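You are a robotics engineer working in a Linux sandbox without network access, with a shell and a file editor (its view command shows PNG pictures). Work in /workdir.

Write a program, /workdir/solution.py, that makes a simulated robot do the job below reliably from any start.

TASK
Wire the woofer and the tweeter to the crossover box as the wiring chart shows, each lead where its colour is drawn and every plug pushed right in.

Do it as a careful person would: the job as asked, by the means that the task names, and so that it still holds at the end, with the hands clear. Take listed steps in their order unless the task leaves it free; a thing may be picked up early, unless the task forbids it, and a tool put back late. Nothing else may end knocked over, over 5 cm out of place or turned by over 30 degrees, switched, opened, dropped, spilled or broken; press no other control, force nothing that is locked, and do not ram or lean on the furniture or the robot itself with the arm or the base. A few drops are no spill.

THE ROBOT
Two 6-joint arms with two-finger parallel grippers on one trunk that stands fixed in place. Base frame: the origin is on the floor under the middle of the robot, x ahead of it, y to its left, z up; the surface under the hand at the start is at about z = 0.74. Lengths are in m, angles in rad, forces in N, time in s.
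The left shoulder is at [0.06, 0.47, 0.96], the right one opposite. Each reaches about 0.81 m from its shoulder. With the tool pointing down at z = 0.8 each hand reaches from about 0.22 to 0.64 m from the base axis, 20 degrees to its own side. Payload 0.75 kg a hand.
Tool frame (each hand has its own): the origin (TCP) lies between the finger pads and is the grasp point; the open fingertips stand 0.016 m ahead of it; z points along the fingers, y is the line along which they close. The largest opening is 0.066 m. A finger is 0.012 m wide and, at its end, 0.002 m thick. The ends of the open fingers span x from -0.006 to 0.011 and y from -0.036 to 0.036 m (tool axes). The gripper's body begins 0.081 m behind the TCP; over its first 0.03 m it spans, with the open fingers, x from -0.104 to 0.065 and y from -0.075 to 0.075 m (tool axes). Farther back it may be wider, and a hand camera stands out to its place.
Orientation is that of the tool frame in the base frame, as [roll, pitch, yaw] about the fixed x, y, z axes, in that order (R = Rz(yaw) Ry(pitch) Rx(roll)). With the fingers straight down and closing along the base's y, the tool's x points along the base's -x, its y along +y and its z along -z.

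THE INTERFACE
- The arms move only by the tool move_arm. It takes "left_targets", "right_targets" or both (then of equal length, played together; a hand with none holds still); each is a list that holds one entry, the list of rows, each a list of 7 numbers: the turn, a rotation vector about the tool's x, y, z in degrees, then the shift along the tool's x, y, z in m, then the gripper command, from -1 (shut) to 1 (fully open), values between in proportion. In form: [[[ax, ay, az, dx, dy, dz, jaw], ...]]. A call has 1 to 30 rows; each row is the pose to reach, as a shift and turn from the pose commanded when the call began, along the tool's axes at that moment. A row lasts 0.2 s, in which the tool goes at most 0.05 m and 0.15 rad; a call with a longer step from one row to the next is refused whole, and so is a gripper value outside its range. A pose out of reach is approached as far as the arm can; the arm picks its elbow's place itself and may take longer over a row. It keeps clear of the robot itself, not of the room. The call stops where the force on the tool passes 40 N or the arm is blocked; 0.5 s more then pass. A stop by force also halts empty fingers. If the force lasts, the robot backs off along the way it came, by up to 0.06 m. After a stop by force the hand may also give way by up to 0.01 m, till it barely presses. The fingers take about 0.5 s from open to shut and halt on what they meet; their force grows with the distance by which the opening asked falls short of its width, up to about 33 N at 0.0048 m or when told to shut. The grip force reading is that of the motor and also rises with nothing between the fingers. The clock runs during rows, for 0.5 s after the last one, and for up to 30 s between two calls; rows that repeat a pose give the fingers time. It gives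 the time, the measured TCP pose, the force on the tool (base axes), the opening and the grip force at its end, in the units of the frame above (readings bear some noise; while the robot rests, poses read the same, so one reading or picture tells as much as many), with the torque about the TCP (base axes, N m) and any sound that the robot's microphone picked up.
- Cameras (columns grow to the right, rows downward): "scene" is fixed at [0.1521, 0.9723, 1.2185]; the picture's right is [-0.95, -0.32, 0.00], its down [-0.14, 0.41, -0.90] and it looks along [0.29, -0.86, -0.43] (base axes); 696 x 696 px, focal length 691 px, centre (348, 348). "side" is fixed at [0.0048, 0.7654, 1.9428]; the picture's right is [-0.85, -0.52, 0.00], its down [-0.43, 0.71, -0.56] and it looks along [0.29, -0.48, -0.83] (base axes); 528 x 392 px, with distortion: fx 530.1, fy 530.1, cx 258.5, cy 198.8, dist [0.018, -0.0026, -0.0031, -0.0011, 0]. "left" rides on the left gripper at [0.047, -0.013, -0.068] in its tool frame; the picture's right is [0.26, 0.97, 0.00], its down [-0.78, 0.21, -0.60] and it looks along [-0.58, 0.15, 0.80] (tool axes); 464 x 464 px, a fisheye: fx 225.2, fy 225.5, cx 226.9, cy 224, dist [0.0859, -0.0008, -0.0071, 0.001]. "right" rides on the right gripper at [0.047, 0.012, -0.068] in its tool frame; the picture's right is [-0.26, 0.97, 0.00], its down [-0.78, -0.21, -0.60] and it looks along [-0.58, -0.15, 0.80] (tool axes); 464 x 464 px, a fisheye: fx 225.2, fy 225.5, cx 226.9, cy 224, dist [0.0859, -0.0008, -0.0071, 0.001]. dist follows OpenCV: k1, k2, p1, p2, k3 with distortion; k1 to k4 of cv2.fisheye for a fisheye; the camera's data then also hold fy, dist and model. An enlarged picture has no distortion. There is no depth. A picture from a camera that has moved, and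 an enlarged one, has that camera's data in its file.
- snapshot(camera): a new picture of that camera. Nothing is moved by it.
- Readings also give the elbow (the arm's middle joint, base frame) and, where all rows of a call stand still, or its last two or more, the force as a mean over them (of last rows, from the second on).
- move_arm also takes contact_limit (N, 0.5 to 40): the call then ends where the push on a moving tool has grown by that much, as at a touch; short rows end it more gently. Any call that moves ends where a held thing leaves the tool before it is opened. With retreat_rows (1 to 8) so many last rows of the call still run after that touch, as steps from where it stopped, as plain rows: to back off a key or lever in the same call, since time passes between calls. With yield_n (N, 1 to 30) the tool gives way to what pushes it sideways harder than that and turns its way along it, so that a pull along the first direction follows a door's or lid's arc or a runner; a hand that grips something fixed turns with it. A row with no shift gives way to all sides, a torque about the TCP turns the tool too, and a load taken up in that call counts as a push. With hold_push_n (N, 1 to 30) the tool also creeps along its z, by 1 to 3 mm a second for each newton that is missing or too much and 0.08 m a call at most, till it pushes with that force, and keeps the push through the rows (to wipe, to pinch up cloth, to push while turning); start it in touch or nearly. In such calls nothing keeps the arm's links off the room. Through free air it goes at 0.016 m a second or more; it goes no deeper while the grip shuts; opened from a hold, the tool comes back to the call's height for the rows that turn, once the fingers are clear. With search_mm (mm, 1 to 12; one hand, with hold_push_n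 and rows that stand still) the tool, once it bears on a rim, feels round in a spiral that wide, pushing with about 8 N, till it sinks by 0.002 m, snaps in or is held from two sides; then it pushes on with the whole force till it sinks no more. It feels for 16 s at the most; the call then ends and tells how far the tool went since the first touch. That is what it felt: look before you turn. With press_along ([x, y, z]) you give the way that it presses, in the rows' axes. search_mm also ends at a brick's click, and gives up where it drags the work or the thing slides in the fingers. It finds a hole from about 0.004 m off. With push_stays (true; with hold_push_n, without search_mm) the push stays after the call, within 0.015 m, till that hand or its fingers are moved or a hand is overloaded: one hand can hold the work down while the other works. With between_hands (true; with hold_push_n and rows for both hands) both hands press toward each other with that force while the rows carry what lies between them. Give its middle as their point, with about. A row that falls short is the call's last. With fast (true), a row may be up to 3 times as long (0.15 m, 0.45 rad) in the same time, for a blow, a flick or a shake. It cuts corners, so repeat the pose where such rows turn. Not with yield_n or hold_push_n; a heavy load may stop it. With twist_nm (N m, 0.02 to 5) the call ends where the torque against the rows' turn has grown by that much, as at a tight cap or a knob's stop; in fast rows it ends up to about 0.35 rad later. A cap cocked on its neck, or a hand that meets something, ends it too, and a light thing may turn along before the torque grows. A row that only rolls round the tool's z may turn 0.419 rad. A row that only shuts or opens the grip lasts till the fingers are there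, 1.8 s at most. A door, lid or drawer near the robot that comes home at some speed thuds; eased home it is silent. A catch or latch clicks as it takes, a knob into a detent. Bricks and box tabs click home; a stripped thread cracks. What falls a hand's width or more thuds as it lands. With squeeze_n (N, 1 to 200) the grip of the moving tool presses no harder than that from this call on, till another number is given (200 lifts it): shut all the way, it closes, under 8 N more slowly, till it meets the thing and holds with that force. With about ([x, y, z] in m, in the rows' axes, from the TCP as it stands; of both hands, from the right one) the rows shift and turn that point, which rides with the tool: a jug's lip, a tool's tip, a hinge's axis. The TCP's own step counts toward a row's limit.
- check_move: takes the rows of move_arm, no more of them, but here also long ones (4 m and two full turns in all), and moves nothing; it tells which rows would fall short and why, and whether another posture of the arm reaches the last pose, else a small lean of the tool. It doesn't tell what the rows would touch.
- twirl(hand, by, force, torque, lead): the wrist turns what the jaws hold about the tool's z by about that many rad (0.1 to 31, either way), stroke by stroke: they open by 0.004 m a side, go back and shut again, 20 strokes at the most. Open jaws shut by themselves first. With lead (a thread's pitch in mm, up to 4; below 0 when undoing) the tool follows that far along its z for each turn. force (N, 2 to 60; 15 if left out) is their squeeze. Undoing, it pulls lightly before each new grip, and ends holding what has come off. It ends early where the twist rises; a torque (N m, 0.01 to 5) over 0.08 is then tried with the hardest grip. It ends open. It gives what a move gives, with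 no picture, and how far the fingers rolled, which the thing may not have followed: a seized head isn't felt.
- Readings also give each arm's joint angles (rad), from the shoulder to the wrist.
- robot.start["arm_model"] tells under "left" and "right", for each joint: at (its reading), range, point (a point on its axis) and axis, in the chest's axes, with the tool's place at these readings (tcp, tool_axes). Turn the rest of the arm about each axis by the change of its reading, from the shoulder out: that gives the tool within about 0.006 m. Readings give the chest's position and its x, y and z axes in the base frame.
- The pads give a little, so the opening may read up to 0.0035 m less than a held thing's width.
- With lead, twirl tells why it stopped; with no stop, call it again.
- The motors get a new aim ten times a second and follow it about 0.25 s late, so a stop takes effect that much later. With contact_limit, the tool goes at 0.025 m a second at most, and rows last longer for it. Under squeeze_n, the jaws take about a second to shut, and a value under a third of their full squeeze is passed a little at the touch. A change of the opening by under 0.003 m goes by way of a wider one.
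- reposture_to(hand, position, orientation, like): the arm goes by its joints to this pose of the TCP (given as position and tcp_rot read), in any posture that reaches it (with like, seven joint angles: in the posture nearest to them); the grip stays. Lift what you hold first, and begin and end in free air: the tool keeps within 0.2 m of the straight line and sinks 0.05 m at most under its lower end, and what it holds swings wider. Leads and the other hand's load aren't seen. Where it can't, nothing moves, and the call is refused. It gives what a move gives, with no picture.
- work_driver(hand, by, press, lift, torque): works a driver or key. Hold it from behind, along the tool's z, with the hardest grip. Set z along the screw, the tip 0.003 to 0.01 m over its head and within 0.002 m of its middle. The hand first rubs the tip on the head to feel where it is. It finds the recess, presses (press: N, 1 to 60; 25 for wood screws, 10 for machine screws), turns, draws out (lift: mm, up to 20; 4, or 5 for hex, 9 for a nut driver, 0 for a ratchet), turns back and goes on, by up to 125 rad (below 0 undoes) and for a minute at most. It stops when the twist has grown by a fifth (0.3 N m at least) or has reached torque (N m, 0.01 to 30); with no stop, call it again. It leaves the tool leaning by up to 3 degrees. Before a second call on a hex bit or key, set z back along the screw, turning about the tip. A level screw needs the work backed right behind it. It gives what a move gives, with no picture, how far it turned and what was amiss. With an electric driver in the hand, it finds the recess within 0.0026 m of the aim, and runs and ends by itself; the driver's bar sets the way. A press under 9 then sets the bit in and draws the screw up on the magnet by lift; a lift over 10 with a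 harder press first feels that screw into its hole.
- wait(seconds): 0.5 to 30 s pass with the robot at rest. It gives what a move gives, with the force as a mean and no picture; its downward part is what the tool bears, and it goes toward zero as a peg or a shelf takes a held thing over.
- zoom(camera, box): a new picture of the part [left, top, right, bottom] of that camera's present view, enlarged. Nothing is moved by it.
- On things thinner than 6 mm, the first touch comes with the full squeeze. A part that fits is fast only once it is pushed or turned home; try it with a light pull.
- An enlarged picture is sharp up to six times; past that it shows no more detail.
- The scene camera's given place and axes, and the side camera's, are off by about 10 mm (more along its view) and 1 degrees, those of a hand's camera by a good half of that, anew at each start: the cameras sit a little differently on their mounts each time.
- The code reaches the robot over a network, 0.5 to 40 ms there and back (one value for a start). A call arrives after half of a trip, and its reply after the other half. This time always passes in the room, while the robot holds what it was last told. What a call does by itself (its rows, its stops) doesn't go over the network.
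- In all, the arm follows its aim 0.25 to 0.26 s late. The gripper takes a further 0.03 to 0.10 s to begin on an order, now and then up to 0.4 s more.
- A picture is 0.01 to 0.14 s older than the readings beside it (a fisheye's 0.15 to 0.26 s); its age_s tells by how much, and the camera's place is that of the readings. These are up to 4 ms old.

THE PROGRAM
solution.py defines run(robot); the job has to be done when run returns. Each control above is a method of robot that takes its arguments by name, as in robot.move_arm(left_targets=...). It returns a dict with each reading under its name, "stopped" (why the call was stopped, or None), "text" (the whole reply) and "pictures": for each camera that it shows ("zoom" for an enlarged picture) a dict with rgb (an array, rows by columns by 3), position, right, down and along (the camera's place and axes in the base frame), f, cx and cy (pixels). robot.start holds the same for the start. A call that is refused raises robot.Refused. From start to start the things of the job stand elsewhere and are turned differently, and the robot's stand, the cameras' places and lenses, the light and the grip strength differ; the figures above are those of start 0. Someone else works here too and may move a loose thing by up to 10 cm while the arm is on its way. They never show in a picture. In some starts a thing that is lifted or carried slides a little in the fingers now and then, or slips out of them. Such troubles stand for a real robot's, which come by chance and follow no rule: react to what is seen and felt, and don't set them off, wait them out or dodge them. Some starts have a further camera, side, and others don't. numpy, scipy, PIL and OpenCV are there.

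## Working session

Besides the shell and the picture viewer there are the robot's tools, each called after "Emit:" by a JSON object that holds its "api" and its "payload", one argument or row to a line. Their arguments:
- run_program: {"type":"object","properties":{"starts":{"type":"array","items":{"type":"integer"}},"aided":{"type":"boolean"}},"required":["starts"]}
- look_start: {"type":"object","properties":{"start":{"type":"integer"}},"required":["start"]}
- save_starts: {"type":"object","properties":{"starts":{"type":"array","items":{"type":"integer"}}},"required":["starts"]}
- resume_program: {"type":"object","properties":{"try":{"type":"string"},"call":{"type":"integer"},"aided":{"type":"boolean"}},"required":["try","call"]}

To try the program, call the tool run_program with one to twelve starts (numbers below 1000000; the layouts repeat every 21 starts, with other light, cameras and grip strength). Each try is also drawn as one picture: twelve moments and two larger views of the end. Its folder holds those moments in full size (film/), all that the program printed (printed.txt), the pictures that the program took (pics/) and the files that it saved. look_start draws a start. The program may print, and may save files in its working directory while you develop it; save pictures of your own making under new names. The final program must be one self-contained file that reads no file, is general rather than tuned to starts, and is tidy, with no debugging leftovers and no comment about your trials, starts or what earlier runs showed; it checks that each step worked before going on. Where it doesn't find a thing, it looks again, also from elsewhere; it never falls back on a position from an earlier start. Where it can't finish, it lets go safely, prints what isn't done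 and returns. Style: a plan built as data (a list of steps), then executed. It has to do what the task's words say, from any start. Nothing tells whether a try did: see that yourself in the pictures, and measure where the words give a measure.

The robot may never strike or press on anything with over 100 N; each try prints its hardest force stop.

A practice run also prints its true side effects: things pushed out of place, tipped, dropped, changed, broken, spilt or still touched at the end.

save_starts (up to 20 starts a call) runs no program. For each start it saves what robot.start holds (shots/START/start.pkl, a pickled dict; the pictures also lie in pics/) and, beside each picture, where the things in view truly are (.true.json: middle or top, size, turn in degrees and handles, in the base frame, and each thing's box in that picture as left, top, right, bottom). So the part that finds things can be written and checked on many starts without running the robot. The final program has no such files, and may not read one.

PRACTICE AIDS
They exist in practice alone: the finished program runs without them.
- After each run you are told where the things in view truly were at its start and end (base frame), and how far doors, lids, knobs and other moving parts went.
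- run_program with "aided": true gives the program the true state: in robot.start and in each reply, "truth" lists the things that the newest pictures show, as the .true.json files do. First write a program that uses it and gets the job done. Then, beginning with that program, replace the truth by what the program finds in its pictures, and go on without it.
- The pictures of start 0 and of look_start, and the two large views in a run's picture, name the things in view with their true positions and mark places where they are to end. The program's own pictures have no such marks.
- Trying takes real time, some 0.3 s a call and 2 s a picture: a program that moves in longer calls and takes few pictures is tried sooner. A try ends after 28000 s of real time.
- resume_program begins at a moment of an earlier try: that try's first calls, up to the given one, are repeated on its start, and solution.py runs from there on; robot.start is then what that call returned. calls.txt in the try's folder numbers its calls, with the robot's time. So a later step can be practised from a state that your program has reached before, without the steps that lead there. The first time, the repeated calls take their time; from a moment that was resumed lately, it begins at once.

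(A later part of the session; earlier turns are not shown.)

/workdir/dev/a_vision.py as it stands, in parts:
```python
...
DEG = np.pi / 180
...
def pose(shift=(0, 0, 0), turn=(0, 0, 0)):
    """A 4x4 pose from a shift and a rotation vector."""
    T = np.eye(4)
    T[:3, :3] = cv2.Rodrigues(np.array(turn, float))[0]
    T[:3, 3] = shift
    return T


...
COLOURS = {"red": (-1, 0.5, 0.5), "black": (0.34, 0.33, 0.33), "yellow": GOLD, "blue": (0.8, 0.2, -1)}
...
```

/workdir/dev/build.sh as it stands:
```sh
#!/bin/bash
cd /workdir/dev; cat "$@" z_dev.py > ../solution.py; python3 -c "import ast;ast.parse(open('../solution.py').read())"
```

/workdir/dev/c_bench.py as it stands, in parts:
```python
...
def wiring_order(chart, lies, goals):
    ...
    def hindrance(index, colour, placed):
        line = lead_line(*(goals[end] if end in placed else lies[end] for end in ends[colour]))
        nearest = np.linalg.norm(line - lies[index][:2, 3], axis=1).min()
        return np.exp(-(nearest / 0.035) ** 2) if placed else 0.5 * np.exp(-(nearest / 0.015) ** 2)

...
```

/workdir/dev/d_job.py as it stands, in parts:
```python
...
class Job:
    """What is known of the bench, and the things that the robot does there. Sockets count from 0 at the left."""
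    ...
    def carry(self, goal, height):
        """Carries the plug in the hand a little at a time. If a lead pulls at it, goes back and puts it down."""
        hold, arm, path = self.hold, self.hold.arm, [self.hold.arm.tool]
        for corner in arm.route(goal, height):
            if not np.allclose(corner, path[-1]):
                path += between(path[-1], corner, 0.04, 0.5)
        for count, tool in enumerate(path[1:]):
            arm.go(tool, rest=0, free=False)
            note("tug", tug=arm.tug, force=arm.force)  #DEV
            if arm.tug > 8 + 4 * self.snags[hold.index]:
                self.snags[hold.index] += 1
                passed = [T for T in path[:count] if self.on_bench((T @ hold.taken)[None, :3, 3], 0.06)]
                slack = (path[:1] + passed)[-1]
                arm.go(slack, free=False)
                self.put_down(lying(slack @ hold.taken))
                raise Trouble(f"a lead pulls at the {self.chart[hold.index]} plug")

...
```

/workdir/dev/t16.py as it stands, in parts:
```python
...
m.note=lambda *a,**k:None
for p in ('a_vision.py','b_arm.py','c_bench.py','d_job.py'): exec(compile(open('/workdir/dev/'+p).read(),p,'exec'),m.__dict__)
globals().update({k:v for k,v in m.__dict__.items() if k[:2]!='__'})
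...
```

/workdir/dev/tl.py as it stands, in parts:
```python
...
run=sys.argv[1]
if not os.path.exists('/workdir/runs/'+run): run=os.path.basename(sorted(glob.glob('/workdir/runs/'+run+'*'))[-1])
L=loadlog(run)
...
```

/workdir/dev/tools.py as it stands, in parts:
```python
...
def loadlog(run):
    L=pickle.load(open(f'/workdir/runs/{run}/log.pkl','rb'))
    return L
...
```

```bash
cd /workdir/dev; cat > t39.py <<'E'
"""tug statistics"""
from tools import *
A=[]
for run in sorted(glob.glob('/workdir/runs/'+sys.argv[1]+'_*')):
    name=os.path.basename(run); L=loadlog(name)
    t=[(e['tug'],e['call'],e['force'].round(1)) for e in L if e['kind']=='tug']
    A+=[x[0] for x in t]
    order=[e['name'][4:].replace(' plug in ','>') for e in L if e['kind']=='step' and e['what']=='begin' and 'plug in' in e['name']]
    top=sorted(t,key=lambda x:-x[0])[:2]
    print(name,len(t),[(round(float(a),1),c,f.tolist()) for a,c,f in top], *(order if len(sys.argv)>2 else []))
print(np.percentile(A,[50,90,99,100]).round(1))
E
python3 t39.py 021 o; python3 tl.py 020_start104 | grep -v "gap\|run->" | head -60; python3 t36.py 021
```

```text
021_start102 49 [(4.2, 362, [-0.7, -0.8, -4.1]), (4.1, 363, [1.3, 0.4, -4.3])] black>woofer - red>LOW + red>woofer + black>LOW - yellow>HIGH + blue>HIGH - blue>tweeter + yellow>tweeter -
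021_start104 44 [(5.8, 193, [2.9, -4.2, -7.0]), (5.2, 366, [2.0, -1.1, -5.0])] red>woofer + black>woofer - black>LOW - red>LOW + yellow>HIGH + blue>tweeter + yellow>tweeter - blue>HIGH -
021_start123 49 [(3.8, 275, [-0.7, -0.8, -3.7]), (3.8, 274, [-0.7, 0.3, -3.8])] black>woofer - red>LOW + red>woofer + black>LOW - yellow>HIGH + blue>HIGH - blue>tweeter + yellow>tweeter -
021_start125 44 [(5.8, 190, [5.3, -5.1, -7.7]), (5.6, 361, [2.8, -1.1, -5.3])] red>woofer + black>woofer - black>LOW - red>LOW + yellow>HIGH + blue>tweeter + yellow>tweeter - blue>HIGH -
021_start146 42 [(5.8, 359, [0.6, -1.0, -5.8]), (4.2, 189, [1.9, -3.2, -5.0])] red>woofer + black>LOW - black>woofer - red>LOW + yellow>HIGH + blue>tweeter + yellow>tweeter - blue>HIGH -
021_start167 43 [(5.9, 189, [5.7, -4.8, -7.8]), (4.4, 358, [2.7, 0.0, -4.6])] red>woofer + black>woofer - black>LOW - red>LOW + yellow>HIGH + blue>tweeter + yellow>tweeter - blue>HIGH -
[1.6 3.6 5.8 5.9]
0 t=0 the hand cameras
4 t=8 the boxes
33 t=52 the chart
36 t=61 the leads
46 t=95 the red plug in woofer +
    49 hold left cost 0.09 lean -0 pitch 16 skew 0 op 25 at [375. 270.] 20
84 t=149 the black plug in woofer -
    86 hold left cost 0.09 lean -0 pitch 16 skew 0 op 25 at [359.  79.] 14
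121 t=200 the black plug in LOW -
    123 hold left cost 0.15 lean -10 pitch 16 skew 0 op 25 at [376.  14.] -53
159 t=255 the red plug in LOW +
    161 hold left cost 0.09 lean -0 pitch 16 skew 0 op 25 at [403. 198.] 0
    176 TROUBLE the red plug in LOW +: the left hand is held down
    178 STOP stopped in row 3 (left hand): the arm was blocked; the commanded pose is now the measured one
    180 TROUBLE letting go: the left arm stopped in row 3 (left hand): the arm was blocked; the commanded pose is now the measured one
180 t=285 the red plug in LOW +
    184 hold left cost 0.09 lean -0 pitch 16 skew 0 op 25 at [404.  70.] 11
    199 pair 2  0.06 [ 2.8 -8.1  0.8 -0.   0.   0.1]
227 t=344 the yellow plug in HIGH +
    230 hold right cost 0.09 lean 0 pitch 16 skew 0 op 25 at [368. -73.] -20
266 t=397 the blue plug in tweeter +
    268 hold right cost 0.10 lean 0 pitch 16 skew 0 op 25 at [ 385. -275.] -7
304 t=445 the yellow plug in tweeter -
    306 hold right cost 0.09 lean 0 pitch 16 skew 0 op 25 at [ 352. -164.] -30
341 t=489 the blue plug in HIGH -
    343 hold right cost 0.09 lean 0 pitch 16 skew 0 op 25 at [ 396. -195.] -8
378 t=534 a look at tweeter
380 t=536 a look at HIGH
382 t=540 a look at LOW
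385 t=549 a look at woofer
    387 pair 0  0.23 [-8.3 -4.4  0.4  0.   0.  -0.3]
    389 pair 0  0.13 [ 30.5 -23.8   0.1   0.   -0.   -4.5]
    391 pair 0  0.14 [ 84.9 -21.1   0.4  -0.    0.   -0. ]
    393 pair 0  0.09 [5.9 5.  0.  0.  0.  0.2]
    394 TROUBLE a look at woofer: the socket woofer + is not in sight
396 t=564 a look at woofer
    398 pair 0  0.13 [-2.1 -7.3  1.4  0.  -0.  -0.6]
    400 pair 0  0.15 [ 9.6 -0.5 -0.1 -0.  -0.   8. ]
    402 pair 0  0.17 [ 88.  -21.6   0.1   0.   -0.   -0.3]
    404 pair 0  0.13 [ 7.8  4.4 -0.1  0.  -0.  -0. ]
    405 TROUBLE a look at woofer: the socket woofer + is not in sight
407 t=577 the hands clear
t 580.4
6 runs 48 grasps
Fz before [0.6 1.4 1.7 2.2 2.8 5.4 6.7 8.5]
Fz after [ 0.6  1.1  1.3  1.9  3.9  6.1  7.7 12.3]
stop [0. 0. 0. 0. 0. 0. 0. 0.]
z miss [-1.2 -0.5 -0.2  0.1  0.4  0.8  1.   2.8]
looks [1. 1. 1. 1. 1. 1. 2. 2.]
plug z [-2.7 -0.8 -0.4  0.3  0.8  1.5  1.7  2.1]
[]
```

```bash
cd /workdir/dev; python3 t16.py > /workdir/tmp/order_old.txt; python3 - <<'E'
s=open('c_bench.py').read()
s=s.replace("return np.exp(-(nearest / 0.035) ** 2) if placed else","return len(placed) * np.exp(-(nearest / 0.035) ** 2) if placed else")
open('c_bench.py','w').write(s)
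E
python3 t16.py > /workdir/tmp/order_new.txt; python3 - <<'E'
import re
a=[l for l in open('/workdir/tmp/order_old.txt') if l[0]!=' ']; b=[l for l in open('/workdir/tmp/order_new.txt') if l[0]!=' ']
for x,y in zip(a,b):
    o=lambda l:''.join(re.findall(r' (\d):',l))
    print(x.split()[0],o(x),o(y),'*' if o(x)!=o(y) else '')
E
```

```text
0 13204756 13204756 
1 02134567 02134567 
2 12034756 12037564 *
3 02134567 02134576 *
4 01324567 01234576 *
5 13204567 12304567 *
6 01234567 01234567 
7 13205746 12305746 *
8 01324576 01234576 *
9 02134756 01237546 *
11 12034756 12034756 
12 13204675 12304675 *
13 01236475 01236475 
14 10327546 10326754 *
15 21034567 21034576 *
16 03214567 32104576 *
17 03214567 32104576 *
18 12034567 12034567 
19 32014567 32014576 *
20 01324675 01234675 *
```

```bash
cd /workdir/dev; sed 's/arm.tug > 8 + 4 \* self.snags/arm.tug > 2.2 + 4 * self.snags/' d_job.py > /workdir/tmp/d_exp.py; ./build.sh a_vision.py b_arm.py c_bench.py /workdir/tmp/d_exp.py; grep -n "arm.tug >" ../solution.py
```

```text
1319:            if arm.tug > 2.2 + 4 * self.snags[hold.index]:
```

Emit:
{"api": "run_program", "payload": {
  "starts": [188,111,113],
  "aided": true
}}

```text
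start 188: the program ran to its end; ended at 764 s after 573 calls; force stops 0; side effects: none; picture: runs/022_start188/film.png
truly, at the start (base frame, m): red test lead middle [0.282, 0.198, 0.743]; red plug middle [0.37, 0.272, 0.746], turned -70.0 degrees; red plug middle [0.397, 0.197, 0.746], turned -70.0 degrees; black test lead middle [0.255, 0.024, 0.744]; black plug middle [0.355, 0.081, 0.746], turned -77.0 degrees; black plug middle [0.368, 0.004, 0.746], turned -84.0 degrees; yellow test lead middle [0.251, -0.078, 0.743]; yellow plug middle [0.364, -0.074, 0.746], turned -111.0 degrees; yellow plug middle [0.34, -0.154, 0.746], turned -110.0 degrees; blue test lead middle [0.28, -0.221, 0.743]; blue plug middle [0.392, -0.195, 0.746], turned -97.0 degrees; blue plug middle [0.381, -0.275, 0.746], turned -97.0 degrees; woofer test box middle [0.541, 0.237, 0.784], turned -88.0 degrees; crossover box middle [0.537, -0.022, 0.782], turned -88.0 degrees; tweeter test box middle [0.528, -0.282, 0.784], turned -94.0 degrees
truly, at the end (base frame, m): red test lead middle [0.355, 0.163, 0.758]; red plug middle [0.455, 0.26, 0.78], turned -88.0 degrees; red plug middle [0.448, 0.065, 0.78], turned -88.0 degrees; black test lead middle [0.357, 0.112, 0.759]; black plug middle [0.456, 0.208, 0.78], turned -88.0 degrees; black plug middle [0.45, 0.013, 0.78], turned -88.0 degrees; yellow test lead middle [0.353, -0.178, 0.768]; yellow plug middle [0.453, -0.063, 0.78], turned -87.0 degrees; yellow plug middle [0.44, -0.301, 0.78], turned -94.0 degrees; blue test lead middle [0.347, -0.177, 0.761]; blue plug middle [0.455, -0.115, 0.78], turned -88.0 degrees; blue plug middle [0.444, -0.25, 0.78], turned -94.0 degrees; thumb nut middle [0.31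, -0.585, 0.747], turned -90.0 degrees; grey coil middle [0.39, -0.575, 0.749], turned -65.0 degrees; new diaphragm middle [0.335, 0.605, 0.748], turned -98.0 degrees; cream coil middle [0.485, -0.555, 0.753], turned -105.0 degrees
the red plug in woofer +: a lead pulls at the red plug
the black plug in woofer -: a lead pulls at the black plug
the red plug in LOW +: a lead pulls at the red plug
the black plug in LOW -: a lead pulls at the black plug
the yellow plug in HIGH +: a lead pulls at the yellow plug
the blue plug in tweeter +: a lead pulls at the blue plug
the yellow plug in tweeter -: a lead pulls at the yellow plug
the blue plug in HIGH -: a lead pulls at the blue plug
All eight plugs are right in.

start 111: the program ran to its end; ended at 866 s after 614 calls; force stops 0; side effects: none; picture: runs/022_start111/film.png
truly, at the start (base frame, m): red test lead middle [0.354, 0.295, 0.745]; red plug middle [0.432, 0.381, 0.746], turned -65.0 degrees; red plug middle [0.467, 0.309, 0.746], turned -61.0 degrees; black test lead middle [0.362, 0.241, 0.743]; black plug middle [0.477, 0.236, 0.746], turned -112.0 degrees; black plug middle [0.446, 0.162, 0.746], turned -113.0 degrees; yellow test lead middle [0.366, 0.015, 0.743]; yellow plug middle [0.475, 0.05, 0.746], turned -93.0 degrees; yellow plug middle [0.472, -0.03, 0.746], turned -93.0 degrees; blue test lead middle [0.366, -0.144, 0.743]; blue plug middle [0.468, -0.09, 0.746], turned -82.0 degrees; blue plug middle [0.478, -0.169, 0.746], turned -82.0 degrees; woofer test box middle [0.63, 0.389, 0.784], turned -91.0 degrees; tweeter test box middle [0.644, -0.13, 0.784], turned -95.0 degrees; crossover box middle [0.65, 0.135, 0.782], turned -90.0 degrees; thumb nut middle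 [0.41, -0.435, 0.747], turned -90.0 degrees
truly, at the end (base frame, m): red test lead middle [0.457, 0.318, 0.759]; red plug middle [0.544, 0.416, 0.78], turned -90.0 degrees; red plug middle [0.564, 0.225, 0.78], turned -90.0 degrees; black test lead middle [0.457, 0.266, 0.759]; black plug middle [0.544, 0.364, 0.78], turned -90.0 degrees; black plug middle [0.564, 0.173, 0.78], turned -90.0 degrees; yellow test lead middle [0.471, -0.023, 0.762]; yellow plug middle [0.564, 0.097, 0.78], turned -90.0 degrees; yellow plug middle [0.556, -0.149, 0.78], turned -94.0 degrees; blue test lead middle [0.459, -0.039, 0.765]; blue plug middle [0.564, 0.045, 0.78], turned -90.0 degrees; blue plug middle [0.56, -0.097, 0.78], turned -95.0 degrees; thumb nut middle [0.41, -0.435, 0.747], turned -90.0 degrees; thumb nut middle [0.44, -0.51, 0.747], turned -90.0 degrees; grey coil middle [0.49, -0.425, 0.749], turned -65.0 degrees; thumb nut middle [0.51, -0.51, 0.747], turned -90.0 degrees
the red plug in woofer +: a lead pulls at the red plug
the black plug in woofer -: a lead pulls at the black plug
the red plug in LOW +: a lead pulls at the red plug
the black plug in LOW -: a lead pulls at the black plug
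the yellow plug in HIGH +: a lead pulls at the yellow plug
the blue plug in HIGH -: a lead pulls at the blue plug
the blue plug in tweeter +: a lead pulls at the blue plug
the yellow plug in tweeter -: a lead pulls at the yellow plug
the yellow plug in tweeter -: a lead pulls at the yellow plug
All eight plugs are right in.

start 113: the program ran to its end; ended at 769 s after 580 calls; force stops 0; side effects: none; picture: runs/022_start113/film.png
truly, at the start (base frame, m): red test lead middle [0.257, 0.428, 0.742]; red plug middle [0.37, 0.407, 0.746], turned -121.0 degrees; red plug middle [0.328, 0.338, 0.746], turned -121.0 degrees; black test lead middle [0.279, 0.213, 0.743]; black plug middle [0.393, 0.232, 0.746], turned -101.0 degrees; black plug middle [0.378, 0.153, 0.746], turned -101.0 degrees; yellow test lead middle [0.315, 0.014, 0.743]; yellow plug middle [0.42, 0.06, 0.746], turned -87.0 degrees; yellow plug middle [0.425, -0.02, 0.746], turned -87.0 degrees; blue test lead middle [0.254, -0.055, 0.743]; blue plug middle [0.367, -0.081, 0.746], turned -121.0 degrees; blue plug middle [0.322, -0.147, 0.746], turned -125.0 degrees; woofer test box middle [0.575, 0.39, 0.784], turned -89.0 degrees; tweeter test box middle [0.585, -0.105, 0.784], turned -88.0 degrees; crossover box middle [0.582, 0.134, 0.782], turned -94.0 degrees
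truly, at the end (base frame, m): red test lead middle [0.397, 0.323, 0.759]; red plug middle [0.489, 0.415, 0.78], turned -89.0 degrees; red plug middle [0.503, 0.23, 0.78], turned -94.0 degrees; black test lead middle [0.395, 0.271, 0.762]; black plug middle [0.489, 0.364, 0.78], turned -89.0 degrees; black plug middle [0.499, 0.178, 0.78], turned -94.0 degrees; yellow test lead middle [0.409, -0.016, 0.758]; yellow plug middle [0.493, 0.102, 0.78], turned -94.0 degrees; yellow plug middle [0.501, -0.134, 0.78], turned -88.0 degrees; blue test lead middle [0.391, -0.017, 0.759]; blue plug middle [0.489, 0.05, 0.78], turned -94.0 degrees; blue plug middle [0.498, -0.083, 0.78], turned -88.0 degrees; thumb nut middle [0.36, -0.435, 0.747], turned -90.0 degrees; thumb nut middle [0.39, -0.51, 0.747], turned -90.0 degrees; grey coil middle [0.44, -0.425, 0.749], turned -65.0 degrees; thumb nut middle [0.46, -0.51, 0.747], turned -90.0 degrees
the red plug in woofer +: a lead pulls at the red plug
the black plug in woofer -: a lead pulls at the black plug
the red plug in LOW +: a lead pulls at the red plug
the black plug in LOW -: a lead pulls at the black plug
the yellow plug in HIGH +: a lead pulls at the yellow plug
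the blue plug in HIGH -: a lead pulls at the blue plug
the yellow plug in tweeter -: a lead pulls at the yellow plug
the blue plug in tweeter +: a lead pulls at the blue plug
All eight plugs are right in.
```

```bash
cd /workdir/dev; cat > x_exp5.py <<'E'


_ws = Job.wiring_steps


def wiring_steps(self):
    steps = _ws(self)
    rng = np.random.default_rng(int(self.pairs[0][1, 3] * 1e6))
    for group in ([0], [1, 2], [3]):
        a = rng.uniform(-1.8, 1.8) if group != [1, 2] else rng.uniform(-0.8, 0.8)
        if group == [0]: a = abs(a)
        if group == [3]: a = -abs(a)
        d = rng.uniform(0.07, 0.1) * np.array([np.cos(a), np.sin(a), 0])
        yaw = rng.uniform(-15, 15) * DEG
        c = np.mean([self.pairs[g][:3, 3] for g in group], 0)
        M = pose(c + d) @ pose(turn=(0, 0, yaw)) @ pose(-c)
        for g in group:
            self.pairs[g] = M @ self.pairs[g]
        print("belief", group, (d * 1000).round(), round(yaw / DEG))
    for colour in rng.choice(list(COLOURS), 2, replace=False):
        a = rng.uniform(0, 2 * np.pi)
        d = rng.uniform(0.06, 0.1) * np.array([0.5 * np.cos(a), np.sin(a), 0])
        self.loose[colour] = [(s, pose(d) @ T) for s, T in self.loose[colour]]
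        print("belief", colour, (d * 1000).round())
    return steps


Job.wiring_steps = wiring_steps
E
./build.sh a_vision.py b_arm.py c_bench.py d_job.py x_exp5.py
```

```text
(no output)
```

Emit:
{"api": "run_program", "payload": {
  "starts": [110,112,114,120],
  "aided": true
}}

```text
start 110: the program ran to its end; ended at 3362 s after 1733 calls; force stops 5, the hardest at 54 N; side effects: none; picture: runs/023_start110/film.png
truly, at the start (base frame, m): red test lead middle [0.257, 0.287, 0.743]; red plug middle [0.372, 0.287, 0.746], turned -111.0 degrees; red plug middle [0.344, 0.212, 0.746], turned -111.0 degrees; black test lead middle [0.244, 0.102, 0.743]; black plug middle [0.357, 0.125, 0.746], turned -99.0 degrees; black plug middle [0.344, 0.046, 0.746], turned -99.0 degrees; yellow test lead middle [0.273, -0.093, 0.743]; yellow plug middle [0.376, -0.043, 0.746], turned -85.0 degrees; yellow plug middle [0.384, -0.122, 0.746], turned -85.0 degrees; blue test lead middle [0.316, -0.339, 0.743]; blue plug middle [0.384, -0.247, 0.746], turned -57.0 degrees; blue plug middle [0.428, -0.314, 0.746], turned -57.0 degrees; tweeter test box middle [0.55, -0.265, 0.784], turned -90.0 degrees; crossover box middle [0.534, -0.026, 0.782], turned -97.0 degrees; woofer test box middle [0.537, 0.224, 0.784], turned -96.0 degrees
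truly, at the end (base frame, m): red test lead middle [0.382, 0.123, 0.771]; red plug middle [0.428, 0.263, 0.746], turned -31.0 degrees; red plug middle [0.505, 0.063, 0.836], turned -99.0 degrees; black test lead middle [0.309, 0.211, 0.752]; black plug middle [0.449, 0.207, 0.78], turned -96.0 degrees; black plug middle [0.344, 0.105, 0.746], turned -133.0 degrees; yellow test lead middle [0.365, -0.171, 0.764]; yellow plug middle [0.446, -0.056, 0.78], turned -96.0 degrees; yellow plug middle [0.464, -0.291, 0.78], turned -91.0 degrees; blue test lead middle [0.388, -0.218, 0.8]; blue plug middle [0.44, -0.107, 0.78], turned -95.0 degrees; blue plug middle [0.464, -0.239, 0.78], turned -90.0 degrees; thumb nut middle [0.31, -0.585, 0.747], turned -90.0 degrees; grey coil middle [0.39, -0.575, 0.749], turned -65.0 degrees; new diaphragm middle [0.335, 0.605, 0.748], turned -98.0 degrees; cream coil middle [0.485, -0.555, 0.753], turned -105.0 degrees
e black plug in LOW -: the left arm fell short
the red plug in woofer +: not all red plugs are in sight
the red plug in woofer +: not all red plugs are in sight
the red plug in woofer +: not all red plugs are in sight
the red plug in woofer +: not all red plugs are in sight
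the yellow plug in HIGH +: the socket HIGH + is not in sight
letting go: the right arm stopped in row 3 (right hand): the force on the tool passed its limit at 54 N (the readings are from after the stop); the commanded pose is now the measured one
the yellow plug in HIGH +: the right arm stopped in row 1 (right hand): the force on the tool passed its limit at 44 N (the readings are from after the stop); the commanded pose is now the measured one
the yellow plug in HIGH +: the right arm stopped in row 5 (right hand): the force on the tool passed its limit at 47 N (the readings are from after the stop); the commanded pose is now the measured one
the yellow plug in HIGH +: the right arm stopped in row 1 (right hand): the force on the tool passed its limit at 50 N (the readings are from after the stop); the commanded pose is now the measured one
the yellow plug in tweeter -: the fingers do not get round the yellow plug
the yellow plug in tweeter -: the fingers do not get round the yellow plug
the yellow plug in tweeter -: the fingers do not get round the yellow plug
the yellow plug in tweeter -: the fingers do not get round the yellow plug
the red plug in LOW +: not all red plugs are in sight
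the red plug in LOW +: not all red plugs are in sight
the red plug in LOW +: not all red plugs are in sight
the red plug in LOW +: not all red plugs are in sight
the black plug in LOW -: the left arm fell short
the black plug in LOW -: the left arm fell short
the black plug in LOW -: the left arm fell short
the black plug in LOW -: the left arm fell short
the red plug in woofer +: not all red plugs are in sight
the red plug in woofer +: not all red plugs are in sight
the red plug in woofer +: not all red plugs are in sight
the red plug in woofer +: not all red plugs are in sight
the yellow plug in tweeter -: a lead pulls at the yellow plug
the red plug in LOW +: not all red plugs are in sight
the red plug in LOW +: not all red plugs are in sight
the red plug in LOW +: not all red plugs are in sight
the red plug in LOW +: not all red plugs are in sight
the black plug in LOW -: the left arm fell short
the red plug in woofer +: not all red plugs are in sight
Not done: the plugs for woofer +, LOW +, LOW -

start 112: the program ran to its end; ended at 609 s after 463 calls; force stops 0; side effects: none; picture: runs/023_start112/film.png
truly, at the start (base frame, m): red test lead middle [0.333, 0.431, 0.743]; red plug middle [0.448, 0.436, 0.746], turned -108.0 degrees; red plug middle [0.424, 0.36, 0.746], turned -108.0 degrees; black test lead middle [0.308, 0.213, 0.743]; black plug middle [0.423, 0.218, 0.746], turned -108.0 degrees; black plug middle [0.398, 0.142, 0.746], turned -108.0 degrees; yellow test lead middle [0.295, 0.07, 0.743]; yellow plug middle [0.409, 0.082, 0.746], turned -105.0 degrees; yellow plug middle [0.389, 0.005, 0.746], turned -104.0 degrees; blue test lead middle [0.295, -0.148, 0.743]; blue plug middle [0.41, -0.139, 0.746], turned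 -106.0 degrees; blue plug middle [0.388, -0.216, 0.746], turned -106.0 degrees; woofer test box middle [0.588, 0.325, 0.784], turned -98.0 degrees; crossover box middle [0.6, 0.085, 0.782], turned -90.0 degrees; tweeter test box middle [0.587, -0.155, 0.784], turned -99.0 degrees
truly, at the end (base frame, m): red test lead middle [0.413, 0.269, 0.761]; red plug middle [0.507, 0.362, 0.78], turned -98.0 degrees; red plug middle [0.514, 0.175, 0.78], turned -90.0 degrees; black test lead middle [0.41, 0.219, 0.758]; black plug middle [0.499, 0.31, 0.78], turned -98.0 degrees; black plug middle [0.514, 0.123, 0.78], turned -90.0 degrees; yellow test lead middle [0.411, -0.051, 0.759]; yellow plug middle [0.514, 0.047, 0.78], turned -90.0 degrees; yellow plug middle [0.498, -0.167, 0.78], turned -99.0 degrees; blue test lead middle [0.463, -0.101, 0.772]; blue plug middle [0.514, -0.005, 0.78], turned -90.0 degrees; blue plug middle [0.506, -0.116, 0.78], turned 81.0 degrees; thumb nut middle [0.36, -0.485, 0.747], turned -90.0 degrees; grey coil middle [0.44, -0.475, 0.749], turned -65.0 degrees; thumb nut middle [0.39, -0.56, 0.747], turned -90.0 degrees; thumb nut middle [0.46, -0.56, 0.747], turned -90.0 degrees
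belief [0] [34. 74.  0.] 0
belief [1, 2] [83. 34.  0.] 6
belief [3] [-14. -70.   0.] 14
belief red [31. -5.  0.]
belief yellow [-13.  93.   0.]
the yellow plug in tweeter -: the socket tweeter - is not in sight
All eight plugs are right in.

start 114: the program ran to its end; ended at 1125 s after 698 calls; force stops 0; side effects: none; picture: runs/023_start114/film.png
truly, at the start (base frame, m): red test lead middle [0.342, 0.136, 0.743]; red plug middle [0.445, 0.187, 0.746], turned -84.0 degrees; red plug middle [0.453, 0.107, 0.746], turned -84.0 degrees; black test lead middle [0.357, -0.044, 0.743]; black plug middle [0.446, 0.028, 0.746], turned -71.0 degrees; black plug middle [0.472, -0.048, 0.746], turned -71.0 degrees; yellow test lead middle [0.347, -0.166, 0.743]; yellow plug middle [0.439, -0.097, 0.746], turned -73.0 degrees; yellow plug middle [0.462, -0.173, 0.746], turned -73.0 degrees; blue test lead middle [0.406, -0.317, 0.743]; blue plug middle [0.518, -0.342, 0.746], turned -123.0 degrees; blue plug middle [0.475, -0.409, 0.746], turned -123.0 degrees; tweeter test box middle [0.649, -0.296, 0.784], turned -90.0 degrees; crossover box middle [0.65, -0.065, 0.782], turned -90.0 degrees; woofer test box middle [0.643, 0.193, 0.784], turned -92.0 degrees
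truly, at the end (base frame, m): red test lead middle [0.465, 0.126, 0.758]; red plug middle [0.557, 0.221, 0.78], turned -91.0 degrees; red plug middle [0.565, 0.025, 0.78], turned -90.0 degrees; black test lead middle [0.462, 0.07, 0.762]; black plug middle [0.556, 0.169, 0.78], turned -91.0 degrees; black plug middle [0.564, -0.026, 0.78], turned -91.0 degrees; yellow test lead middle [0.471, -0.213, 0.759]; yellow plug middle [0.564, -0.103, 0.78], turned -90.0 degrees; yellow plug middle [0.563, -0.322, 0.78], turned -90.0 degrees; blue test lead middle [0.464, -0.212, 0.758]; blue plug middle [0.564, -0.154, 0.78], turned -90.0 degrees; blue plug middle [0.563, -0.271, 0.78], turned -89.0 degrees; new diaphragm middle [0.435, 0.555, 0.748], turned -98.0 degrees; thumb nut middle [0.41, -0.635, 0.747], turned -90.0 degrees; grey coil middle [0.49, -0.625, 0.749], turned -65.0 degrees; reject tray middle [0.575, 0.535, 0.752], turned -90.0 degrees
belief [0] [23. 87.  0.] -10
belief [1, 2] [ 76. -58.   0.] 8
belief [3] [ 49. -61.   0.] -10
belief black [-33. -26.   0.]
belief blue [-26. -37.   0.]
the red plug in LOW +: no hand can take the red plug as it lies
the red plug in LOW +: no hand can take the red plug as it lies
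the red plug in LOW +: no hand can take the red plug as it lies
the red plug in LOW +: no hand can take the red plug as it lies
the black plug in LOW -: no hand can take the black plug as it lies
All eight plugs are right in.

start 120: the program ran to its end; ended at 667 s after 490 calls; force stops 0; side effects: none; picture: runs/023_start120/film.png
truly, at the start (base frame, m): red test lead middle [0.314, 0.176, 0.743]; red plug middle [0.406, 0.244, 0.746], turned -74.0 degrees; red plug middle [0.429, 0.168, 0.746], turned -74.0 degrees; black test lead middle [0.292, -0.039, 0.744]; black plug middle [0.38, 0.038, 0.746], turned -68.0 degrees; black plug middle [0.405, -0.039, 0.746], turned -70.0 degrees; yellow test lead middle [0.328, -0.123, 0.743]; yellow plug middle [0.442, -0.11, 0.746], turned -104.0 degrees; yellow plug middle [0.423, -0.188, 0.746], turned -104.0 degrees; blue test lead middle [0.332, -0.408, 0.743]; blue plug middle [0.427, -0.344, 0.746], turned -76.0 degrees; blue plug middle [0.446, -0.421, 0.746], turned -76.0 degrees; woofer test box middle [0.58, 0.182, 0.784], turned -90.0 degrees; crossover box middle [0.588, -0.054, 0.782], turned -87.0 degrees; tweeter test box middle [0.582, -0.321, 0.784], turned -95.0 degrees
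truly, at the end (base frame, m): red test lead middle [0.399, 0.103, 0.761]; red plug middle [0.494, 0.208, 0.78], turned -90.0 degrees; red plug middle [0.499, 0.032, 0.78], turned -88.0 degrees; black test lead middle [0.399, 0.08, 0.76]; black plug middle [0.494, 0.156, 0.78], turned -90.0 degrees; black plug middle [0.501, -0.02, 0.78], turned -88.0 degrees; yellow test lead middle [0.407, -0.218, 0.77]; yellow plug middle [0.505, -0.096, 0.78], turned -87.0 degrees; yellow plug middle [0.494, -0.339, 0.78], turned -96.0 degrees; blue test lead middle [0.4, -0.212, 0.761]; blue plug middle [0.507, -0.148, 0.78], turned -87.0 degrees; blue plug middle [0.499, -0.287, 0.78], turned -95.0 degrees; new diaphragm middle [0.385, 0.555, 0.748], turned -98.0 degrees; thumb nut middle [0.36, -0.635, 0.747], turned -90.0 degrees; grey coil middle [0.44, -0.625, 0.749], turned -65.0 degrees; reject tray middle [0.525, 0.535, 0.752], turned -90.0 degrees
belief [0] [78. 23.  0.] 1
belief [1, 2] [ 64. -46.   0.] -1
belief [3] [ 68. -35.   0.] -3
belief red [-23. -51.   0.]
belief black [27. 29.  0.]
the blue plug in tweeter +: a lead pulls at the blue plug
the blue plug in tweeter +: the blue plug has slid too far in the fingers
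All eight plugs are right in.
```

```bash
cd /workdir/dev; head -30 ../runs/023_start110/printed.txt; python3 tl.py 023_start110 0 330
```

```text
belief [0] [19. 81.  0.] 2
belief [1, 2] [99. -0.  0.] -11
belief [3] [93. -9.  0.] -1
belief yellow [-16. -66.   0.]
belief blue [-23.  88.   0.]
the red plug in LOW +: the socket LOW + is not in sight
the red plug in LOW +: the socket LOW + is not in sight
the red plug in LOW +: the socket LOW + is not in sight
the red plug in LOW +: the socket LOW + is not in sight
letting go: the left arm stopped in row 3 (left hand): the force on the tool passed its limit at 40 N (the readings are from after the stop); the commanded pose is now the measured one
the black plug in LOW -: the black plug could not be made out
the black plug in LOW -: the black plug could not be made out
the black plug in LOW -: the left arm fell short
the black plug in LOW -: the left arm fell short
the red plug in woofer +: not all red plugs are in sight
the red plug in woofer +: not all red plugs are in sight
the red plug in woofer +: not all red plugs are in sight
the red plug in woofer +: not all red plugs are in sight
the yellow plug in HIGH +: the socket HIGH + is not in sight
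letting go: the right arm stopped in row 3 (right hand): the force on the tool passed its limit at 54 N (the readings are from after the stop); the commanded pose is now the measured one
the yellow plug in HIGH +: the right arm stopped in row 1 (right hand): the force on the tool passed its limit at 44 N (the readings are from after the stop); the commanded pose is now the measured one
the yellow plug in HIGH +: the right arm stopped in row 5 (right hand): the force on the tool passed its limit at 47 N (the readings are from after the stop); the commanded pose is now the measured one
the yellow plug in HIGH +: the right arm stopped in row 1 (right hand): the force on the tool passed its limit at 50 N (the readings are from after the stop); the commanded pose is now the measured one
the yellow plug in tweeter -: the fingers do not get round the yellow plug
the yellow plug in tweeter -: the fingers do not get round the yellow plug
the yellow plug in tweeter -: the fingers do not get round the yellow plug
the yellow plug in tweeter -: the fingers do not get round the yellow plug
the red plug in LOW +: not all red plugs are in sight
the red plug in LOW +: not all red plugs are in sight
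the red plug in LOW +: not all red plugs are in sight
0 t=0 the hand cameras
4 t=8 the boxes
36 t=56 the chart
39 t=65 the leads
49 t=93 the black plug in woofer -
    52 hold left cost 0.09 lean -0 pitch 16 skew 0 op 25 at [356. 124.] -9
    73 pair 1  0.00 [0.  7.5 0.  0.  0.  0. ]
    75 pair 1  0.30 [ 20.4 -34.8   0.   -0.   -0.   -0.1]
    82-97 run->[-2.   0.1  0.8] push n=12 end [18.3 -0.2 -0.3] F [-17.  -0.   2.] minFx -17 owed 9.6
    102 gap 1  0.88 [ -0.3   0.2   0.1 -11.7  -0.1   0.3]
102 t=160 the red plug in LOW +
    104 hold left cost 0.52 lean -10 pitch 31 skew 12 op 25 at [344. 212.] -21
    125 pair 2  0.09 [-2.7  5.4  1.8  0.  -0.1 -0. ]
    127 pair 2  0.19 [39.2 39.8  0.3  0.  -0.  -8.1]
    129 pair 2  0.30 [-105.   -35.4    0.2    0.1   -0.1    8.8]
    131 pair 2  0.21 [ 6.1  7.5 -1.9 -0.  -0.   0.3]
    132 TROUBLE the red plug in LOW +: the socket LOW + is not in sight
    133 lay [500.  75. 849.] -> [435.  45.]
141 t=211 the red plug in LOW +
    143 hold left cost 0.45 lean -10 pitch 31 skew 0 op 25 at [436.  41.] -22
    161 pair 2  0.10 [-2.5  6.8  2.   0.  -0.  -0.2]
    163 pair 2  0.13 [-37.7 -43.3   0.1  -0.1  -0.    8.6]
    165 pair 2  0.12 [-99.5  77.1  -0.1   0.   -0.    8.3]
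    167 pair 2  0.09 [ 0.5 -7.1  2.  -0.   0.  -0.1]
    168 TROUBLE the red plug in LOW +: the socket LOW + is not in sight
    169 lay [499.  74. 852.] -> [435.  44.]
    171 tug 6.9 [1.6 4.2 6. ]
178 t=261 the red plug in LOW +
    180 hold left cost 0.45 lean -10 pitch 31 skew 0 op 25 at [438.  42.] -22
    198 pair 2  0.05 [-1.3  3.9 -1.9 -0.  -0.   0.1]
    200 pair 2  0.21 [34.1 41.  -0.2 -0.   0.  -8. ]
    202 pair 2  0.15 [-97.6  81.9   0.   -0.    0.    8.2]
    204 pair 2  0.12 [ 8.9  7.4  1.9 -0.1 -0.   1.4]
    205 TROUBLE the red plug in LOW +: the socket LOW + is not in sight
    206 lay [501.  74. 851.] -> [435.  44.]
215 t=311 the red plug in LOW +
    217 hold left cost 0.45 lean -10 pitch 31 skew 0 op 25 at [437.  41.] -22
    235 pair 2  0.09 [ 2.3  6.8 -1.9  0.   0.  -0.2]
    237 pair 2  0.14 [-28.2 -31.5  -0.2  -0.    0.    4.8]
    239 pair 2  0.22 [-96.8  76.5   0.5  -0.    0.    8.2]
    241 pair 2  0.14 [ 2.3  7.3 -2.8 -0.1  0.  -0.1]
    242 TROUBLE the red plug in LOW +: the socket LOW + is not in sight
    243 lay [501.  74. 849.] -> [457.  44.]
    245 tug 15.9 [-3.1 14.8 14.2]
    247 STOP stopped in row 3 (left hand): the force on the tool passed its limit at 40 N (the readings are from 
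    249 TROUBLE letting go: the left arm stopped in row 3 (left hand): the force on the tool passed its limit at 40 N (the readings are from after the stop); the comm
249 t=354 the black plug in LOW -
    281 TROUBLE the black plug in LOW -: the black plug could not be made out
283 t=453 the black plug in LOW -
t 3362.4
```

View /workdir/runs/023_start112/film.png

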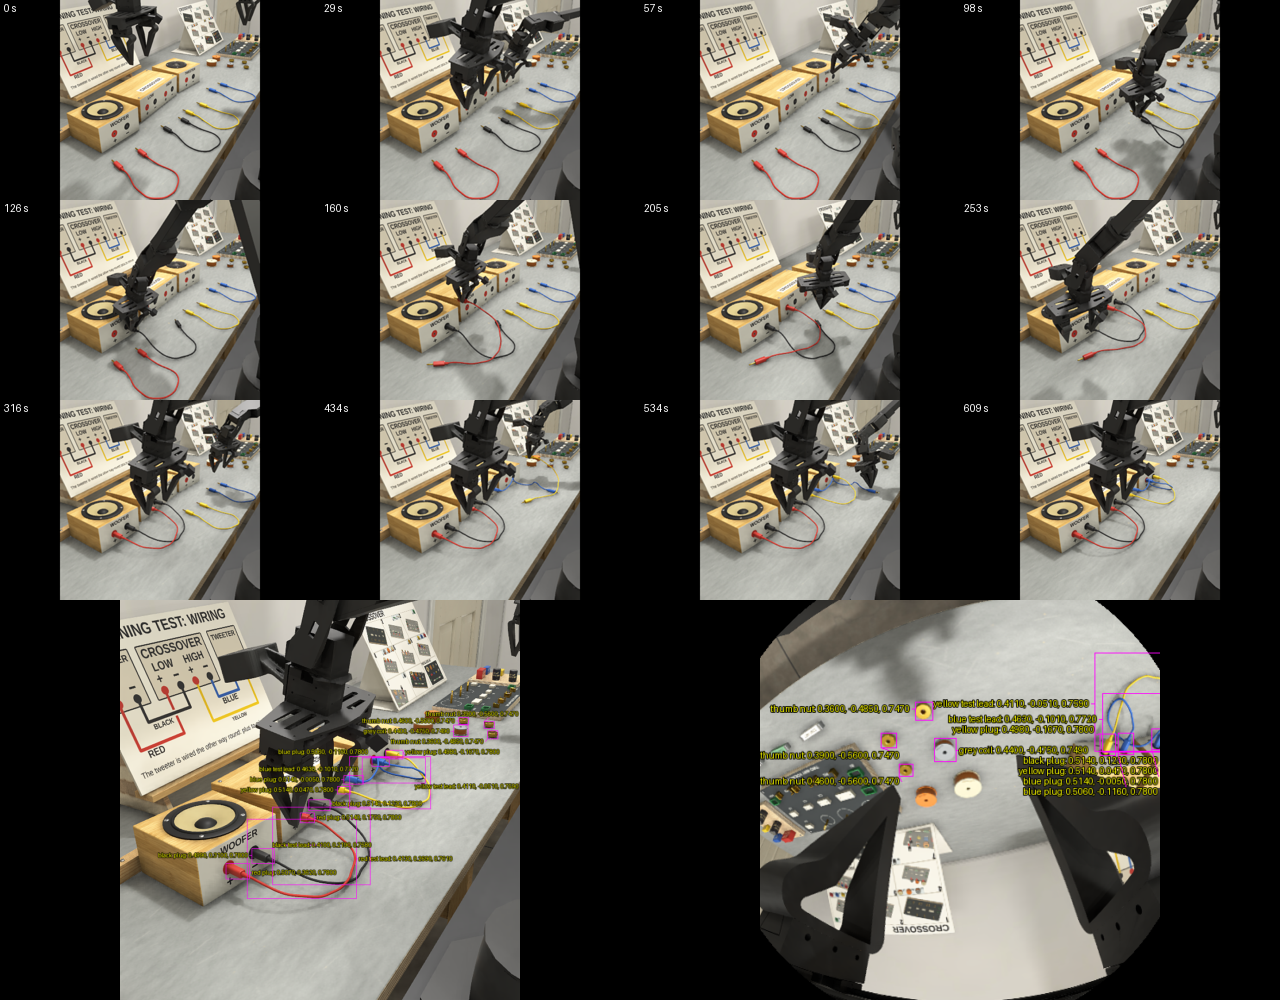

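```bash
cd /workdir/dev; cat > t40.py <<'E'
"""stages of sight_pair"""
from tools import *
from collections import Counter
C=Counter()
for run in sorted(glob.glob('/workdir/runs/'+sys.argv[1]+'_*')):
    name=os.path.basename(run); L=loadlog(name); seq=[]
    for e in L+[dict(kind='end')]:
        if e['kind']=='fit' and e['what']=='pair': seq.append((e['call'],round(float(e['share']),2),int(e['fits'][0][2].sum()),round(float(e['score']),2),(e['change'][:3]*1000).round(1).tolist()))
        elif e['kind'] not in('send','go','look') and seq:
            C[len(seq)]+=1
            if len(seq)>1: print(name,seq)
            seq=[]
print(C)
E
python3 t40.py '0[12][78012]' | cut -c1-330 | tail -30
```

```text
018_start54 [(285, 0.23, 19, 0.19, [-6.2, -8.1, -2.1]), (287, 0.96, 91, 0.8, [13.2, -1.9, -0.4])]
020_start104 [(199, 0.06, 6, 0.13, [2.8, -8.1, 0.8]), (201, 0.9, 104, 0.79, [3.2, -21.8, -0.3]), (203, 0.94, 68, 0.92, [0.1, 0.1, 0.5])]
020_start104 [(387, 0.23, 11, 0.22, [-8.3, -4.4, 0.4]), (389, 0.13, 17, 0.14, [30.5, -23.8, 0.1]), (391, 0.14, 19, 0.21, [84.9, -21.1, 0.4]), (393, 0.09, 7, 0.17, [5.9, 5.0, 0.0])]
020_start104 [(398, 0.13, 9, 0.13, [-2.1, -7.3, 1.4]), (400, 0.15, 11, 0.19, [9.6, -0.5, -0.1]), (402, 0.17, 23, 0.21, [88.0, -21.6, 0.1]), (404, 0.13, 10, 0.16, [7.8, 4.4, -0.1])]
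Counter({1: 955, 4: 2, 2: 1, 3: 1})
```

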